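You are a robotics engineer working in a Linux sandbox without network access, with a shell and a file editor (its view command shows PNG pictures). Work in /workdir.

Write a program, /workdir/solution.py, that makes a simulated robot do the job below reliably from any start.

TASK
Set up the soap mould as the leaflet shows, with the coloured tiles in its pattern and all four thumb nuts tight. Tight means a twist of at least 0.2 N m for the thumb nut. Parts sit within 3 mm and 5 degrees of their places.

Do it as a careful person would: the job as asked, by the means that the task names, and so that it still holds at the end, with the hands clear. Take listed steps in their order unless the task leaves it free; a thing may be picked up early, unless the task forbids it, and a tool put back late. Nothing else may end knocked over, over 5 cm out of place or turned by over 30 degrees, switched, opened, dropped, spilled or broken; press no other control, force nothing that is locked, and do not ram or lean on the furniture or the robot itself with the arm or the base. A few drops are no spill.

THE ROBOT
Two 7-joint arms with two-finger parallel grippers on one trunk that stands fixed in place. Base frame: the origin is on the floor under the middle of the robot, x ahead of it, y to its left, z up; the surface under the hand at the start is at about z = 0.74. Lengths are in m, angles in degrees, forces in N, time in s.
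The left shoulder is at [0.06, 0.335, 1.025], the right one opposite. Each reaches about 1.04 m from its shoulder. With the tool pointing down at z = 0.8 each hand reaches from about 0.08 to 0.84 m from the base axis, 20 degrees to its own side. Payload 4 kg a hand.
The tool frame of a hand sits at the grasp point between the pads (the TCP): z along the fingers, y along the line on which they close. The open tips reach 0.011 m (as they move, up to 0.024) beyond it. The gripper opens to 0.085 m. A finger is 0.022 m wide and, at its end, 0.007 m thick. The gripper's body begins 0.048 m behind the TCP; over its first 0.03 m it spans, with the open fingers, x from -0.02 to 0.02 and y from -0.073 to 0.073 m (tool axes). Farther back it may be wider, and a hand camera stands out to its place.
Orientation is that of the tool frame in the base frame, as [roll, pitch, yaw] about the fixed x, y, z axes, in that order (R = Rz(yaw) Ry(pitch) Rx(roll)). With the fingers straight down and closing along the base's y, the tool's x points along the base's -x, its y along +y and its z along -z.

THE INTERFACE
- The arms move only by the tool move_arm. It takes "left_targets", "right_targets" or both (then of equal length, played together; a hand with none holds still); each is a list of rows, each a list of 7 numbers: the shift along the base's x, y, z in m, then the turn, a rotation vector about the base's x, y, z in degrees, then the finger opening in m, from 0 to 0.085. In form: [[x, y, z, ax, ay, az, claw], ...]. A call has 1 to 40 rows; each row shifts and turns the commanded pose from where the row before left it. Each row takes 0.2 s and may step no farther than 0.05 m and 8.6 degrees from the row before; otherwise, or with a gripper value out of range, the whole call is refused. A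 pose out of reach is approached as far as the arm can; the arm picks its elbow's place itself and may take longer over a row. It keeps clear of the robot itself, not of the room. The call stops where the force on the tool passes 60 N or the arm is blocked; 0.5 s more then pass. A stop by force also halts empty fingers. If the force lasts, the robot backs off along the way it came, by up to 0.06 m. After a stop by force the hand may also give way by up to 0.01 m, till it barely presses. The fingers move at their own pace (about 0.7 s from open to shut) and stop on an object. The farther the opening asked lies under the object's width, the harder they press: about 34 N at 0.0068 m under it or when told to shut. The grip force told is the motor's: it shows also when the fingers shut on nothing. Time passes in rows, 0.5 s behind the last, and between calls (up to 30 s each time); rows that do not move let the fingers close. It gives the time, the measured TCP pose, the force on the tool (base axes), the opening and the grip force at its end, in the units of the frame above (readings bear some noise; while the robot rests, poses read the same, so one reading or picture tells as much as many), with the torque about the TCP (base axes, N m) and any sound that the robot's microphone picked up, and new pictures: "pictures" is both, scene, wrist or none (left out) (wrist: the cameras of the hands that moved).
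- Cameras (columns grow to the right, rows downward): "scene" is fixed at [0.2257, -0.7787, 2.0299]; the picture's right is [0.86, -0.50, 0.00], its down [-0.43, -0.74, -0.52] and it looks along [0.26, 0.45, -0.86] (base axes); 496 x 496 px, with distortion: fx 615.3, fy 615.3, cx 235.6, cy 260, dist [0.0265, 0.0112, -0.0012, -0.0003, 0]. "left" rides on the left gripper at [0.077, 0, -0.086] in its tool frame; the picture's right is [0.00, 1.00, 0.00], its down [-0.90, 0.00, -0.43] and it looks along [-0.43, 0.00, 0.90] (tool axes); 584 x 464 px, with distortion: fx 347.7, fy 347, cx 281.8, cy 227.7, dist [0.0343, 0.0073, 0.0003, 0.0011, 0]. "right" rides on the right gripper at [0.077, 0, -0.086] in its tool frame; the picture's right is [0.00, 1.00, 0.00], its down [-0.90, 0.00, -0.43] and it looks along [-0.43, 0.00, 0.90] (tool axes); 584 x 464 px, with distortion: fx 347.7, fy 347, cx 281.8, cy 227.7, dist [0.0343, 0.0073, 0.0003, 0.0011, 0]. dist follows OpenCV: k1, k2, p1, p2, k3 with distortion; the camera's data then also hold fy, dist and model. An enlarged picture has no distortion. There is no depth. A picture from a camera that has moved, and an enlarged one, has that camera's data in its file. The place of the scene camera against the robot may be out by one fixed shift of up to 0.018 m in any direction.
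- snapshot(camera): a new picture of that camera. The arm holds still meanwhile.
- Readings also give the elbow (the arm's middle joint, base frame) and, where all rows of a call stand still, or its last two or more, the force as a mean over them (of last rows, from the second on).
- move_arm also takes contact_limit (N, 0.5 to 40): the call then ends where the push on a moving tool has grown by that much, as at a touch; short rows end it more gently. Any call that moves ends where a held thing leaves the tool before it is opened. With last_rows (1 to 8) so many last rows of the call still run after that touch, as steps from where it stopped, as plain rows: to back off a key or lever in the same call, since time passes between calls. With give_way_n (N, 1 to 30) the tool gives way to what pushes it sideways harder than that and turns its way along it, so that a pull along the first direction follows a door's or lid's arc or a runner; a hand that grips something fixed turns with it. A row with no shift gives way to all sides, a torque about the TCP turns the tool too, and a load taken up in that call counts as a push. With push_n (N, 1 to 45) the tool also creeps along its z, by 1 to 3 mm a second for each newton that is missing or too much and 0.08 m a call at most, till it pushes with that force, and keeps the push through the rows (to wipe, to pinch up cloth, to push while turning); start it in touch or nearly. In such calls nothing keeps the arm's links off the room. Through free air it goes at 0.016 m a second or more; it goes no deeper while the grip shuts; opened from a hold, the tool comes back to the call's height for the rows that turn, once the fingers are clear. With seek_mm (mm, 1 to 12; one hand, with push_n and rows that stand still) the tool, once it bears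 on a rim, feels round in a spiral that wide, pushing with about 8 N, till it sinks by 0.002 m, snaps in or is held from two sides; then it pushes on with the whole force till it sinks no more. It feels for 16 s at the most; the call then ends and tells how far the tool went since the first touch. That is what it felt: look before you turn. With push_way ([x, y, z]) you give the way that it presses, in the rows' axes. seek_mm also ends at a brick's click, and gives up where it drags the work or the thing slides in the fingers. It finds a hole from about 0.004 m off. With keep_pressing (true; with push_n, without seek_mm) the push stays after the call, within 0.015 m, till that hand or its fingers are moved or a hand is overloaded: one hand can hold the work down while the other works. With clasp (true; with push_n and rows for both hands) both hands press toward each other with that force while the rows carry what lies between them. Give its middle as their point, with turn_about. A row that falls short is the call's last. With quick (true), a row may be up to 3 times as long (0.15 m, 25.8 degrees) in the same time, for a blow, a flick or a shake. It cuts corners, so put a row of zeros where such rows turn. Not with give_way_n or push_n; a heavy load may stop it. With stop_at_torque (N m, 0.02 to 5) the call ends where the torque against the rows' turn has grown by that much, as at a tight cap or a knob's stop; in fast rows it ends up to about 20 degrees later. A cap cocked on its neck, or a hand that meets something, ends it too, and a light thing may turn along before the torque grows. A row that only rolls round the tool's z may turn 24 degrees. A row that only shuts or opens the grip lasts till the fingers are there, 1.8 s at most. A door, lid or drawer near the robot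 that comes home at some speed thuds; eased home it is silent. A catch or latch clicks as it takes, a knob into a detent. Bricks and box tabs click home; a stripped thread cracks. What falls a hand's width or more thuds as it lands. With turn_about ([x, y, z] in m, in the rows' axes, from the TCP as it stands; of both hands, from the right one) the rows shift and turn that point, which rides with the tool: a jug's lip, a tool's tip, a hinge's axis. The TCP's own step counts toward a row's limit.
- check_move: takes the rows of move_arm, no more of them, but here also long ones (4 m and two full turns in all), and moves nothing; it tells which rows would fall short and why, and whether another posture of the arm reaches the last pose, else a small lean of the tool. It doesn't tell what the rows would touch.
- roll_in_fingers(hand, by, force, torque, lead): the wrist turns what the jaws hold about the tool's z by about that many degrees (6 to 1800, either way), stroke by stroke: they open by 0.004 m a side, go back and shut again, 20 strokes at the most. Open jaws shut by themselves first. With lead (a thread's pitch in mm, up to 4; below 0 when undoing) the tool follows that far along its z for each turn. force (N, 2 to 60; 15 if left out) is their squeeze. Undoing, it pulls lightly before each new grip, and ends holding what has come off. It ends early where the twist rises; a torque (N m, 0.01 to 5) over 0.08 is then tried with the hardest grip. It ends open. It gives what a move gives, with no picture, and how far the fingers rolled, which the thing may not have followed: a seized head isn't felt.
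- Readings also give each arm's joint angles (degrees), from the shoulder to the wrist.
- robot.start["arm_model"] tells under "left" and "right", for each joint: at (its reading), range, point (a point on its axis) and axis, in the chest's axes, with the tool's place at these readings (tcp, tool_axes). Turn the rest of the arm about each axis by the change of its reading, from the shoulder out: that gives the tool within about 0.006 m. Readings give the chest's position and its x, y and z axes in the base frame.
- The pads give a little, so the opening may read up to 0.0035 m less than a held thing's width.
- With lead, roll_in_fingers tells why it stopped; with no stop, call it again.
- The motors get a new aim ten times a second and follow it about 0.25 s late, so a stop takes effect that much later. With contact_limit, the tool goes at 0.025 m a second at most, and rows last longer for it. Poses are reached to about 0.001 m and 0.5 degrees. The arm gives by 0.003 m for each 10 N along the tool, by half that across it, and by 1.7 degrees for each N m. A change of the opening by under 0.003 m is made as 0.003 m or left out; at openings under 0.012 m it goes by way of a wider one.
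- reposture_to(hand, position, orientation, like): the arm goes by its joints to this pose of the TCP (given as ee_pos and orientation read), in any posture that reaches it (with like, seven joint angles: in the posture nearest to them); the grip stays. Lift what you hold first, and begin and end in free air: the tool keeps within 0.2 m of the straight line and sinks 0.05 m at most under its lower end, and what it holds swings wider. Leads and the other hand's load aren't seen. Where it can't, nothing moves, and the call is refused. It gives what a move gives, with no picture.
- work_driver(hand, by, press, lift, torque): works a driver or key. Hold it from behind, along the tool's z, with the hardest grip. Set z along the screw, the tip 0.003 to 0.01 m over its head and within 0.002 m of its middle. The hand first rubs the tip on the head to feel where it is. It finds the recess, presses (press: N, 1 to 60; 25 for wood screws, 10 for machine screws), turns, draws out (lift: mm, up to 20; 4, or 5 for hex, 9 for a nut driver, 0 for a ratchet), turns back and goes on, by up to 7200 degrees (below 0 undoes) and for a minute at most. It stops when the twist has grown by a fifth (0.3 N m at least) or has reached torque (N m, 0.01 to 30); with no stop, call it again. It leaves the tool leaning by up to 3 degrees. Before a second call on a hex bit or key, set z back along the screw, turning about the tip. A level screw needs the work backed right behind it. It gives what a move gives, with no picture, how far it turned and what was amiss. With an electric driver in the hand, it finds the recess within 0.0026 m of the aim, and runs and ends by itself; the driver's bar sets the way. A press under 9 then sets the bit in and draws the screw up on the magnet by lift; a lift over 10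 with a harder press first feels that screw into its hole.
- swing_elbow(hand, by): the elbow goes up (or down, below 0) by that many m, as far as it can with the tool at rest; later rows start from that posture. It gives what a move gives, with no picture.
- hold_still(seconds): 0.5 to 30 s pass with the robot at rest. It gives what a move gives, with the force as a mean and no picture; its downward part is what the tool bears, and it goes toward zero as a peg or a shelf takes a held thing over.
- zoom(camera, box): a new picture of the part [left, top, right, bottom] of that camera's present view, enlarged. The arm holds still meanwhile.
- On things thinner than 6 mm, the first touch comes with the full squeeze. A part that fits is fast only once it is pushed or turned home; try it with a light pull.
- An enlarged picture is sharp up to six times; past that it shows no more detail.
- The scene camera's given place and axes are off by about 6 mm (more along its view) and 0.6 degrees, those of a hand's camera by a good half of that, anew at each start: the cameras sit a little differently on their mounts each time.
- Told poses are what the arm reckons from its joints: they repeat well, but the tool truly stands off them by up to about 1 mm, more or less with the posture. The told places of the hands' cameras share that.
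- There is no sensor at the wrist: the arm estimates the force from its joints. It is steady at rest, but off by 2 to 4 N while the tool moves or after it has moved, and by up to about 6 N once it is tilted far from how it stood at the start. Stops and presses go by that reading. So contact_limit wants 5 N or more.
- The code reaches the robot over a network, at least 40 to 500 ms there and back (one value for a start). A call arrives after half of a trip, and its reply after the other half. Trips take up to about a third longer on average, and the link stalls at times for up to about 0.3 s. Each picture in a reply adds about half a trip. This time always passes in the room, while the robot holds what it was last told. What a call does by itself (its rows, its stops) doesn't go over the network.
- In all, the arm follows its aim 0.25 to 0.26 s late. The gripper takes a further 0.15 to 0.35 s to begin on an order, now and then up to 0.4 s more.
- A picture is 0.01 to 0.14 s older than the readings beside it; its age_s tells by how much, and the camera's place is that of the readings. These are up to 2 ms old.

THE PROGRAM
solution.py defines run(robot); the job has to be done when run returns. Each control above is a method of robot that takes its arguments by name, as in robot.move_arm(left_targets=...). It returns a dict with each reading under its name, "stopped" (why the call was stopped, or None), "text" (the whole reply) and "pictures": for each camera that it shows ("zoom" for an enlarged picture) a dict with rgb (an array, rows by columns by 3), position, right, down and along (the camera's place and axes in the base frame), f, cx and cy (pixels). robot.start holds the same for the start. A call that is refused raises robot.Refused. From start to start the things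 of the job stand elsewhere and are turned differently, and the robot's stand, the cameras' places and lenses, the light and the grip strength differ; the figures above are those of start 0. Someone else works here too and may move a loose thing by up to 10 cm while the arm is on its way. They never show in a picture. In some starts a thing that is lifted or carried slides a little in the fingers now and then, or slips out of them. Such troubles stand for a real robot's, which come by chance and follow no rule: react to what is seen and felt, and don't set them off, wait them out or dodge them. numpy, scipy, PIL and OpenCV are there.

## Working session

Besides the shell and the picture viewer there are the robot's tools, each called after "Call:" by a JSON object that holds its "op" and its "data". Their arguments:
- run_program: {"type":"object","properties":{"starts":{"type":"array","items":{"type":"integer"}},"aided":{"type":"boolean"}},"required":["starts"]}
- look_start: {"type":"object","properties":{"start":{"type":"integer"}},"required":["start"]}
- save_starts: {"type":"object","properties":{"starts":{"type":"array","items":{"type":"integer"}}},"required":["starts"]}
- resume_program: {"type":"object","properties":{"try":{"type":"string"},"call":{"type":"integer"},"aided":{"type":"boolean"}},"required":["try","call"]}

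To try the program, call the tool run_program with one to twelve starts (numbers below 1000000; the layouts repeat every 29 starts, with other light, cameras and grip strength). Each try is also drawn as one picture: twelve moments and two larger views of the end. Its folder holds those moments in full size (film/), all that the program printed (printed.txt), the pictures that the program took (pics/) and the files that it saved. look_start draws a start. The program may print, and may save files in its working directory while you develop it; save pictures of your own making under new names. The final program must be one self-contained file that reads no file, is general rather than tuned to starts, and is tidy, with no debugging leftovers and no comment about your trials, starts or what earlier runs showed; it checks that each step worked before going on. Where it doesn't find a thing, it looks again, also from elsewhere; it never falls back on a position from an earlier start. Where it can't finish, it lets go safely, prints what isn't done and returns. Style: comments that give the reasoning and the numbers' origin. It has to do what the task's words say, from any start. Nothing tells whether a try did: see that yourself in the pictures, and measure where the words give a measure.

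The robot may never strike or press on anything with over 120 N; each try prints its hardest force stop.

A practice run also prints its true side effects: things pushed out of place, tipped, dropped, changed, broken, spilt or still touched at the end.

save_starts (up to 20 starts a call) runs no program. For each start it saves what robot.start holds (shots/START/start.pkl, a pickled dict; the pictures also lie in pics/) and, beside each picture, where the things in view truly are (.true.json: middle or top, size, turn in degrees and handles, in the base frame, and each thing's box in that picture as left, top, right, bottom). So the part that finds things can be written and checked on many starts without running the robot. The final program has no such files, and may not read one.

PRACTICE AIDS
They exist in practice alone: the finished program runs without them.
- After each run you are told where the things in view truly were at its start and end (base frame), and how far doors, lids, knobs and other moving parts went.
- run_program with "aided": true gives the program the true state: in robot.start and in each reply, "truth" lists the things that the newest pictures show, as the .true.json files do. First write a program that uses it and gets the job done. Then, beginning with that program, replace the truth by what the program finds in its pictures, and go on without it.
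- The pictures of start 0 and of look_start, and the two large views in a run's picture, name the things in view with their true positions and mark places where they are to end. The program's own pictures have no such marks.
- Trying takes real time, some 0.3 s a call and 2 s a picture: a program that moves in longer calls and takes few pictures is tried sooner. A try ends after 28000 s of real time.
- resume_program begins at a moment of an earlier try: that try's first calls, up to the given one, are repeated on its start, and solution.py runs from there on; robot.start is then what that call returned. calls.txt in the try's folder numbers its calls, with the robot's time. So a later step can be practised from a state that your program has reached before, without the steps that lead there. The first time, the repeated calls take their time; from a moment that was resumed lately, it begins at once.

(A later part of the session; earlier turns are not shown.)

```bash
cd /workdir; ls; wc -l src/*; cat dev/mk
```

```text
dev
pics
runs
shots
solution.py
src
start0
   81 src/00_head.py
  292 src/10_view.py
  123 src/15_find.py
  179 src/20_parts.py
   63 src/25_leaflet.py
  279 src/30_arm.py
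  172 src/40_scene.py
  226 src/50_plan.py
  186 src/60_hands.py
  328 src/70_job.py
 1929 total
#!/bin/sh
cd /workdir; cat src/[0-8]*.py "$@" dev/harness.py > solution.py; python -m py_compile solution.py && rm -rf __pycache__
```

```bash
cd /workdir; cat src/00_head.py src/10_view.py src/15_find.py
```

```text
import contextlib
import copy
import itertools

import cv2
import numpy as np
from scipy import ndimage
from scipy.optimize import least_squares
from scipy.spatial.transform import Rotation

MM = 0.001
UP = np.array([0.0, 0.0, 1.0])
HANDS = ("left", "right")
CORNERS = np.array(list(itertools.product((-1, 1), repeat=3)))


# ------------------------------------------------------------------ frames

def frame(pos=(0, 0, 0), rot=None):
    """A rigid pose as a 4 x 4 matrix."""
    T = np.eye(4)
    T[:3, 3] = pos
    if rot is not None:
        T[:3, :3] = rot
    return T


def turn(axis, degrees):
    """Rotation matrix about a named axis or a unit vector."""
    if isinstance(axis, str):
        axis = np.eye(3)["xyz".index(axis)]
    return cv2.Rodrigues(np.asarray(axis, float) * np.radians(degrees))[0]


def flat(x, y, z, yaw):
    """Pose of a thing that stands upright."""
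    return frame((x, y, z), turn("z", yaw))


def nudge(d):
    """Pose from a shift (m) and a rotation vector (rad)."""
    return frame(d[:3], Rotation.from_rotvec(d[3:]).as_matrix())


def gap(A, B):
    """The nudge that leads from A to B, in the axes of A."""
    D = inv(A) @ B
    return np.r_[D[:3, 3], Rotation.from_matrix(D[:3, :3]).as_rotvec()]


def inv(T):
    return frame(-T[:3, :3].T @ T[:3, 3], T[:3, :3].T)


def put(T, points):
    return np.asarray(points, float) @ T[:3, :3].T + T[:3, 3]


def shifted(T, d):
    return frame(T[:3, 3] + d, T[:3, :3])


def heading(T):
    return np.degrees(np.arctan2(T[1, 0], T[0, 0]))


def wrap(degrees, period=360.0):
    return (degrees + period / 2) % period - period / 2


def unit(v):
    return v / np.maximum(np.linalg.norm(v, axis=-1, keepdims=True), 1e-12)


def norm(v):
    return float(np.linalg.norm(v))


def spread(mm, degrees):
    """Six tolerances of a pose, in m and rad, from mm and degrees."""
    return np.r_[np.broadcast_to(mm, 3) * MM, np.radians(np.broadcast_to(degrees, 3))]


# ---------------------------------------------------------------- pictures

class View:
    """One picture with the pose (x right, y down, z along) and lens of its camera."""

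    def __init__(self, picture, pose, fingers=(), table=np.zeros(3)):
        self.pose = pose
        self.fingers = fingers     # boxes of the hand that hide a part of the picture
        self.table = table         # the tone that the table top has in this camera
        self.rgb = np.asarray(picture["rgb"], np.float32)
        self.size = np.array(self.rgb.shape[1::-1])
        self.f = np.array([picture["f"], picture.get("fy", picture["f"])])
        self.c = np.array([picture["cx"], picture["cy"]])
        self.dist = np.asarray(picture.get("dist", np.zeros(5)), float)
        # Edges are found in log colour, so that shade and sunlight count alike.
        self.log = cv2.GaussianBlur(np.log(self.rgb + 25.0), (0, 0), 0.7)
        red, green, blue = np.moveaxis(np.log(cv2.GaussianBlur(self.rgb, (0, 0), 0.8) + 4), -1, 0)
        self.own_tone = np.dstack([red - green, blue - green, green])

    @property
    def eye(self):
        return self.pose[:3, 3]

    @property
    def tone(self):
        """Log of red to green, of blue to green and of green, counted from the table's."""
        return self.own_tone - np.float32(self.table)

    def covered(self, boxes):
        """The pixels that some boxes, or the fingers, cover."""
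        mask = np.zeros(self.rgb.shape[:2], np.uint8)
        for T, half in [*boxes, *self.fingers]:
            corners = put(T, CORNERS * half)
            if put(inv(self.pose), corners)[:, 2].max() > 0:
                at = np.clip(self.pixels(corners), -5000, 5000)
                cv2.fillConvexPoly(mask, cv2.convexHull(np.rint(at).astype(np.int32)), 1)
        return mask > 0

    def bend(self, xy):
        k1, k2, p1, p2, k3 = self.dist
        x, y = xy[..., 0], xy[..., 1]
        r2 = np.minimum(x * x + y * y, 4.0)
        k = 1 + r2 * (k1 + r2 * (k2 + r2 * k3))
        return np.stack([x * k + 2 * p1 * x * y + p2 * (r2 + 2 * x * x),
                         y * k + p1 * (r2 + 2 * y * y) + 2 * p2 * x * y], -1)

    def pixels(self, points, pose=None):
        q = put(inv(self.pose if pose is None else pose), points)
        return self.bend(q[..., :2] / np.maximum(q[..., 2:], 1e-3)) * self.f + self.c

    def rays(self, pixels):
        want = (np.asarray(pixels, float) - self.c) / self.f
        xy = want.copy()
        for _ in range(5):
            xy += want - self.bend(xy)
        return unit(np.concatenate([xy, np.ones_like(xy[..., :1])], -1)) @ self.pose[:3, :3].T

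    def on_level(self, pixels, z):
        d = self.rays(pixels)
        return self.eye + d * ((z - self.eye[2]) / np.minimum(d[..., 2:], -1e-3))

    def inside(self, pixels, margin=0):
        return ((pixels >= margin) & (pixels <= self.size - 1 - margin)).all(-1)

    def sees(self, points, boxes=(), margin=0):
        """Which points lie in the picture with no box (pose, half size) in front."""
        points = np.asarray(points, float)
        ok = self.inside(self.pixels(points), margin)
        for T, half in [*boxes, *self.fingers]:
            back = inv(T)
            o = put(back, self.eye)
            d = put(back, points) - o
            d = np.where(np.abs(d) < 1e-9, 1e-9, d)
            a, b = (-half - o) / d, (half - o) / d
            enter, leave = np.minimum(a, b).max(-1), np.maximum(a, b).min(-1)
            ok &= ~((enter < leave) & (enter < 1) & (leave > 0))
        return ok


def sample(image, pixels):
    """Bilinear lookup of an image at an array (..., 2) of pixels; a mask is 0 beyond its rim."""
    flat_ = np.asarray(pixels, np.float32).reshape(-1, 2)
    n, width = len(flat_), 1024
    grid = np.zeros((-(-max(n, 1) // width) * width, 2), np.float32)
    grid[:n] = flat_
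    out = cv2.remap(image, grid.reshape(-1, width, 2), None, cv2.INTER_LINEAR,
                    borderMode=cv2.BORDER_REPLICATE if image.ndim == 3 else cv2.BORDER_CONSTANT)
    return out.reshape(-1, *image.shape[2:])[:n].reshape(*np.shape(pixels)[:-1], *image.shape[2:])


# ------------------------------------------------------- edge models and fit

def box(low, high):
    """A box as its pose and half size, from two opposite corners in mm."""
    low, high = np.array(low) * MM, np.array(high) * MM
    return frame((low + high) / 2), np.abs(high - low) / 2


def moved(T, boxes, grow=0.0):
    return [(T @ B, half + grow) for B, half in boxes]


def lowest(boxes):
    return min(T[2, 3] - np.abs(T[2, :3]) @ half for T, half in boxes)


def clearance(these, those):
    """Least distance between two sets of boxes along their separating axes; below 0 they cut."""
    if not len(these) or not len(those):
        return np.inf
    pairs = np.array(list(itertools.product(range(len(these)), range(len(those))))).T
    (A, a), (B, b) = [[np.array(column)[k] for column in zip(*boxes)]
                      for boxes, k in zip((these, those), pairs)]
    u, v = A[:, :3, :3].transpose(0, 2, 1), B[:, :3, :3].transpose(0, 2, 1)
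    axes = np.concatenate([u, v, unit(np.cross(u[:, :, None], v[:, None]).reshape(-1, 9, 3))], 1)
    apart = (np.abs(axes @ (A - B)[:, :3, 3:]) - np.abs(axes @ A[:, :3, :3]) @ a[..., None]
             - np.abs(axes @ B[:, :3, :3]) @ b[..., None])[..., 0]
    return float(np.where(np.abs(axes).sum(2) > 0.5, apart, -np.inf).max(1).min())


class Shape:
    """A thing as points on its edges and as solid boxes. It is drawn in mm and kept in m."""

    def __init__(self, step):
        self.step = step
        self.points, self.tangents, self.faces = np.zeros((3, 0, 3))
        self.boxes, self.posts = [], []

    def add(self, points, tangents, faces=(0, 0, 0)):
        """faces: the normal of a wall that has to face the camera for the point to show."""
        self.points = np.r_[self.points, points * MM]
        self.tangents = np.r_[self.tangents, np.broadcast_to(tangents, points.shape)]
        self.faces = np.r_[self.faces, np.broadcast_to(faces, points.shape)]

    def line(self, a, b, face=(0, 0, 0), step=None):
        a, b = np.array(a, float), np.array(b, float)
        n = max(2, round(norm(b - a) / (step or self.step)))
        self.add(a + (b - a) * ((np.arange(n) + 0.5) / n)[:, None], unit(b - a), face)

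    def loop(self, corners, z, wall=0):
        """A level outline, anticlockwise; wall=1 for the foot of a wall, -1 for that of a pit."""
        for a, b in zip(corners, np.roll(corners, -1, 0)):
            self.line((*a, z), (*b, z), wall * np.array([b[1] - a[1], a[0] - b[0], 0]))

    def ring(self, x, y, z, rx, ry=None, n=24, wall=0):
        a = (np.arange(n) + 0.5) * 2 * np.pi / n
        c, s, ry = np.cos(a), np.sin(a), ry or rx
        self.add(np.c_[x + rx * c, y + ry * s, z + 0 * a], unit(np.c_[-rx * s, ry * c, 0 * a]),
                 unit(np.c_[ry * c, rx * s, 0 * a]) * wall)

    def prism(self, corners, low, high, axis=2):
        """All edges of an outline that is drawn out along an axis."""
        for a, b in zip(np.array(corners, float), np.roll(np.array(corners, float), -1, 0)):
            for level in (low, high):
                self.line(np.insert(a, axis, level), np.insert(b, axis, level))
            self.line(np.insert(a, axis, low), np.insert(a, axis, high))

    def solid(self, low, high):
        self.boxes.append(box(low, high))

    def post(self, x, y, z0, z1, radius):
        """An upright cylinder: its outline depends on where it is seen from."""
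        self.posts.append(np.array([x, y, z0, z1, radius]) * MM)

    def joined(self, members):
        """This shape together with others, given as (shape, pose in this one's frame)."""
        whole = Shape(self.step)
        whole.posts = self.posts
        for shape, T in [(self, np.eye(4)), *members]:
            whole.add(put(T, shape.points) / MM, shape.tangents @ T[:3, :3].T, shape.faces @ T[:3, :3].T)
            whole.boxes += moved(T, shape.boxes)
        return whole

    def shown(self, view, T, others=(), margin=3):
        """The edge points (own frame) and their tangents that a view shows."""
        eye = put(inv(T), view.eye)
        keep = ((eye - self.points) * self.faces).sum(1) >= 0
        P, D = [self.points[keep]], [self.tangents[keep]]
        for x, y, z0, z1, radius in self.posts:
            side = unit(np.array([eye[1] - y, x - eye[0], 0.0])) * radius
            z = np.arange(z0 + MM, z1, 2 * MM)
            for s in (side, -side):
                P.append(np.c_[x + s[0] + 0 * z, y + s[1] + 0 * z, z])
                D.append(np.tile(UP, (len(z), 1)))
        P, D = np.concatenate(P), np.concatenate(D)
        # An edge that points at the camera has no direction in the picture.
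        ok = np.abs((unit(P - eye) * D).sum(1)) < 0.97
        # The boxes are taken a little small, or they would hide their own edges.
        ok &= view.sees(put(T, P), [*moved(T, self.boxes, -0.15 * MM), *others], margin)
        return P[ok], D[ok]


def rectangle(hx, hy, x=0.0, y=0.0):
    return np.array([(x - hx, y - hy), (x + hx, y - hy), (x + hx, y + hy), (x - hx, y + hy)])


class Probe:
    """Edge strength across the expected edges of a shape in one view.

    strength[i, k] belongs to point i, (k - half) half-pixels along its normal."""

    def __init__(self, view, shape, T, others, reach):
        self.view, self.half = view, int(2 * reach)
        self.P, D = shape.shown(view, T, others)
        self.at = view.pixels(put(T, self.P))
        along = unit(view.pixels(put(T, self.P + 1e-4 * D)) - self.at)
        self.normal = np.c_[-along[:, 1], along[:, 0]]
        t = np.arange(-self.half - 1, self.half + 2) / 2
        grid = (self.at[:, None, None] + self.normal[:, None, None] * t[:, None, None]
                + along[:, None, None] * np.array([-2.0, -1, 0, 1, 2])[:, None])
        profile = sample(view.log, grid).mean(2)
        self.strength = np.linalg.norm(profile[:, 2:] - profile[:, :-2], axis=-1)
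        self.strength *= view.inside(grid[:, 1:-1, 2], 1)

    def offsets(self, T, camera=None):
        """How far (px) the points move across their edges when the part stands at T."""
        return ((self.view.pixels(put(T, self.P), camera) - self.at) * self.normal).sum(1)

    def slopes(self, T):
        here = self.offsets(T)
        return np.stack([self.offsets(T @ nudge(d)) - here for d in np.eye(6) * 1e-5], 1) / 1e-5

    def peaks(self, expected, window):
        """Place (px) and weight of the best edge within a window of the expected places."""
        s = self.strength
        t = (np.arange(1, s.shape[1] - 1) - self.half) / 2
        low, mid, high = s[:, :-2], s[:, 1:-1], s[:, 2:]
        worth = (np.sqrt(mid) * ((mid >= low) & (mid > high))
                 * np.exp(-0.5 * ((t - expected[:, None]) / window) ** 2))
        i, k = np.arange(len(s)), worth.argmax(1)
        a, b, c = low[i, k], mid[i, k], high[i, k]
        place = t[k] + 0.25 * (a - c) / np.minimum(a - 2 * b + c, -1e-9)
        # Grain gives slopes up to about 0.012 per pixel; clear edges give 0.06 and more.
        return place, np.clip((b - 0.012) / 0.05, 0, 1) * (worth[i, k] > 0)


def fit(views, shape, T, doubt, others=(), search=True):
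    """Pose of a shape near T whose edges match the views best.

    doubt: how far each of the six pose values (own axes) may be off; 0 holds it fixed.
    Returns the pose, the share of its shown edge points that lie on an edge of the
    picture, and the count of those points."""
    start, free = T, np.flatnonzero(doubt > 0)
    size = np.abs(shape.points).max()
    per_metre = [v.f[0] / max(norm(T[:3, 3] - v.eye), 0.08) for v in views]
    if search:
        # Neighbouring edges look alike, so all are matched at once: random poses within
        # the doubt, drawn ever closer round the best ones, on ever less blurred profiles.
        slack = norm(doubt[:3]) + doubt[3:].max() * size
        probes = [Probe(v, shape, T, others, min(1.3 * slack * k + 3, 70))
                  for v, k in zip(views, per_metre)]
        probes = [p for p in probes if len(p.P)]
        if not probes:
            return T, 0.0, 0
        slopes = [p.slopes(T)[:, free] * doubt[free] for p in probes]
        rng = np.random.default_rng(0)
        tries = rng.uniform(-1, 1, (1500, len(free)))
        for width in (0.16, 0.08, 0.04, 0.02):
            score = np.zeros(len(tries))
            for p, J in zip(probes, slopes):
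                blur = max(1.0, 0.8 * width * np.sqrt((J ** 2).sum(1).mean()))
                s = ndimage.gaussian_filter1d(np.sqrt(np.minimum(p.strength, 0.15)), blur, axis=1)
                s -= np.median(s, 1, keepdims=True)
                s[:, [0, -1]] = 0
                k = np.clip(np.rint(2 * tries @ J.T).astype(int) + p.half, 0, 2 * p.half)
                score += s[np.arange(len(s)), k].sum(1)
            best = tries[np.argsort(-score)[:25]]
            tries = np.r_[best, np.clip(np.repeat(best, 20, 0)
                                        + rng.normal(0, width * 0.7, (500, len(free))), -1.2, 1.2)]
        d = np.zeros(6)
        d[free] = best[0] * doubt[free]
        T = T @ nudge(d)
    for windows in ((3.0, 2.0, 1.5), (1.5, 1.0, 1.0)):
        probes = [p for p in (Probe(v, shape, T, others, 8) for v in views) if len(p.P)]
        if not probes:
            return T, 0.0, 0
        J = np.concatenate([p.slopes(T) for p in probes])[:, free] * doubt[free]
        for window in windows:
            now = [p.offsets(T) for p in probes]
            found = [p.peaks(e, window) for p, e in zip(probes, now)]
            miss = np.concatenate([f[0] - e for f, e in zip(found, now)])
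            clear = np.concatenate([f[1] for f in found])
            # Errors of neighbouring points go together: they count as 2 px each.
            w = clear / (1 + (miss / window) ** 2) ** 2 / 2.0 ** 2
            off = gap(start, T)[free] / doubt[free]
            d = np.zeros(6)
            d[free] = doubt[free] * np.linalg.solve((J.T * w) @ J + np.eye(len(free)),
                                                    (J.T * w) @ miss - off)
            T = T @ nudge(d)
    return T, float(np.mean((np.abs(miss) < 1.5) & (clear > 0.15))), len(miss)


# --------------------------------------------------------- finding by colour

# Hue, its half width (degrees) and least saturation of each material. They are counted from
# the table's tone, which takes out the cast of the camera and of the light.
TINTS = {"pink": (17, 22, 0.17), "yellow": (-77, 14, 0.3), "green": (-136, 25, 0.2),
         "blue": (125, 25, 0.2), "wood": (-51, 12, 0.16), "brown": (-27, 15, 0.15),
         "brass": (-72, 20, 0.22)}


def tinted(tone, tint):
    """From 1 where a tone surely is of a material to -1 where it surely is not."""
    red, blue, bright = np.moveaxis(tone, -1, 0)
    saturation = np.hypot(red, blue)
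    if tint in TINTS:
        hue, width, least = TINTS[tint]
        off = np.abs(wrap(np.degrees(np.arctan2(blue, red)) - hue))
        if tint == "brass":
            least = np.interp(bright, (0.3, 0.6), (least, 0.08))      # it pales where it glares
        sure = np.minimum((width - off) / 3, (saturation - least) / 0.03)
    else:
        # Grey and white things are less green than the table, and mostly brighter.
        sure = (0.8 * red + 0.5 * blue + 0.03 * np.clip(bright, -0.2, 1) - 0.032) / 0.012
        if tint == "white":
            sure = np.minimum(sure, np.minimum((0.17 - saturation) / 0.03, (bright + 0.45) / 0.1))
        else:
            sure = np.maximum(sure, np.maximum((saturation - 0.1) / 0.03, (-0.9 - bright) / 0.1))
    return np.clip(sure, -1, 1).astype(np.float32)


class Outline:
    """Probes on the edges of a convex prism (mm), to tell how well it covers a patch of colour."""

    def __init__(self, corners, low, high):
        corners = np.c_[corners, np.zeros(len(corners))]
        walls = unit(np.cross(np.roll(corners, -1, 0) - corners, UP))
        probes = []
        for a, b, wall, before in zip(corners, np.roll(corners, -1, 0), walls, np.roll(walls, 1, 0)):
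            n = int(np.clip(norm(b - a) / 15, 1, 4))
            for k, (z, lid) in itertools.product(range(n), ((low, -UP), (high, UP))):
                probes.append((a + (b - a) * (k + 0.5) / n + z * UP, wall, lid))
            probes.append((a + (low + high) / 2 * UP, wall, before))
        points, self.one, self.other = np.array(probes).transpose(1, 0, 2)
        self.points = points * MM
        self.middle = np.array([0, 0, low + high]) / 2 * MM
        self.half = np.abs(self.points - self.middle).max(0)

    def match(self, masks, R, t, margin):
        """For poses (R, t): the summed step from colour inside to none outside, and its most."""
        out = unit(self.one + self.other) * margin
        inner = self.points - np.clip(out, -0.8 * self.half, 0.8 * self.half)
        world = np.r_[inner, self.points + out] @ R.transpose(0, 2, 1) + t[:, None]
        total, most = np.zeros((2, len(t)))
        for view, mask in masks:
            eye = np.einsum("ni,nij->nj", view.eye - t, R)
            # The edges between a face that is turned to the camera and one that is not.
            rim = np.not_equal(*[eye @ n.T > (self.points * n).sum(1) for n in (self.one, self.other)])
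            inside, outside = np.split(sample(mask, view.pixels(world)), 2, 1)
            total += ((inside - outside) * rim).sum(1)
            most += ((np.abs(inside) + np.abs(outside)) * rim).sum(1)
        return total, most


def climb(score, poses, steps, rng):
    """Improve each row of poses by random trials with shrinking steps."""
    for shrink in 0.72 ** np.arange(10):
        trials = poses[:, None] + rng.normal(0, shrink, (len(poses), 40, len(steps))) * steps
        trials[:, 0] = poses
        best = score(trials.reshape(-1, len(steps))).reshape(len(poses), -1).argmax(1)
        poses = trials[np.arange(len(poses)), best]
    return poses


def distinct(poses, scores, count, apart):
    """Indices of the best poses whose places lie apart from one another."""
    kept = []
    while len(kept) < count and scores.max() > -np.inf:
        kept.append(scores.argmax())
        scores = np.where(np.hypot(*(poses[:, :2] - poses[kept[-1], :2]).T) < apart, -np.inf, scores)
    return kept


def propose(masks, outline, rest, allowed, lift=0.0, tilt=0.0):
    """Likely poses of a thing in masks (view, image), as (pose, goodness, summed match).

    rest: how it is turned as it lies; allowed(points): where it may be;
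    lift, tilt: how far (m, degrees) it may be off lying flat on the table."""
    rng = np.random.default_rng(0)
    height = TABLE + np.abs(rest[2]) @ outline.half
    seeds = np.concatenate([view.on_level(np.argwhere(mask > 0.5)[::3, ::-1], height + lift / 2)
                            for view, mask in masks])
    seeds = seeds[allowed(seeds)]
    if not len(seeds):
        return []
    masks = [(view, mask) for view, mask in masks if view.inside(view.pixels(seeds[::7])).any()]
    bounds = np.array([(0, -tilt, -tilt), (lift, tilt, tilt)])

    def frames(poses):
        # A pose is x, y, heading, lift and two tilts; a tilt raises the thing by itself.
        up, roll, pitch = np.clip(poses[:, 3:], *bounds).T
        R = Rotation.from_euler("xyz", np.c_[roll, pitch, poses[:, 2]], degrees=True).as_matrix() @ rest
        middle = np.c_[poses[:, :2], TABLE + np.abs(R[:, 2]) @ outline.half + up]
        return R, middle - R @ outline.middle

    def scorer(margin):
        soft = [(view, cv2.GaussianBlur(mask, (0, 0), 0.5 * margin * view.f[0] / (view.eye[2] - TABLE)))
                for view, mask in masks]
        return lambda poses: outline.match(soft, *frames(poses), margin)[0]

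    size = outline.half.max()
    n = int(np.clip(len(seeds), 1000, 5000))
    poses = np.c_[seeds[rng.integers(len(seeds), size=n), :2], rng.uniform(0, 180, n),
                  rng.uniform(*bounds, (n, 3)) * (1, 0.5, 0.5)]
    coarse, fine = scorer(3 * MM + size / 20), scorer(2.5 * MM)
    poses = poses[distinct(poses, coarse(poses), 14, 0.018)]
    steps = np.r_[size / 6, size / 6, 10, bounds[1] / 4]
    poses = climb(coarse, poses, steps, rng)
    poses = climb(fine, poses[distinct(poses, coarse(poses), 7, 0.012)], steps / 4, rng)
    R, t = frames(poses)
    total, most = outline.match(masks, R, t, 2.5 * MM)
    # A thing that shows with only a few probes must not pass for a good match.
    return [(frame(t[k], R[k]), total[k] / (most[k] + 6), total[k]) for k in distinct(poses, total, 7, 0.012)]
```

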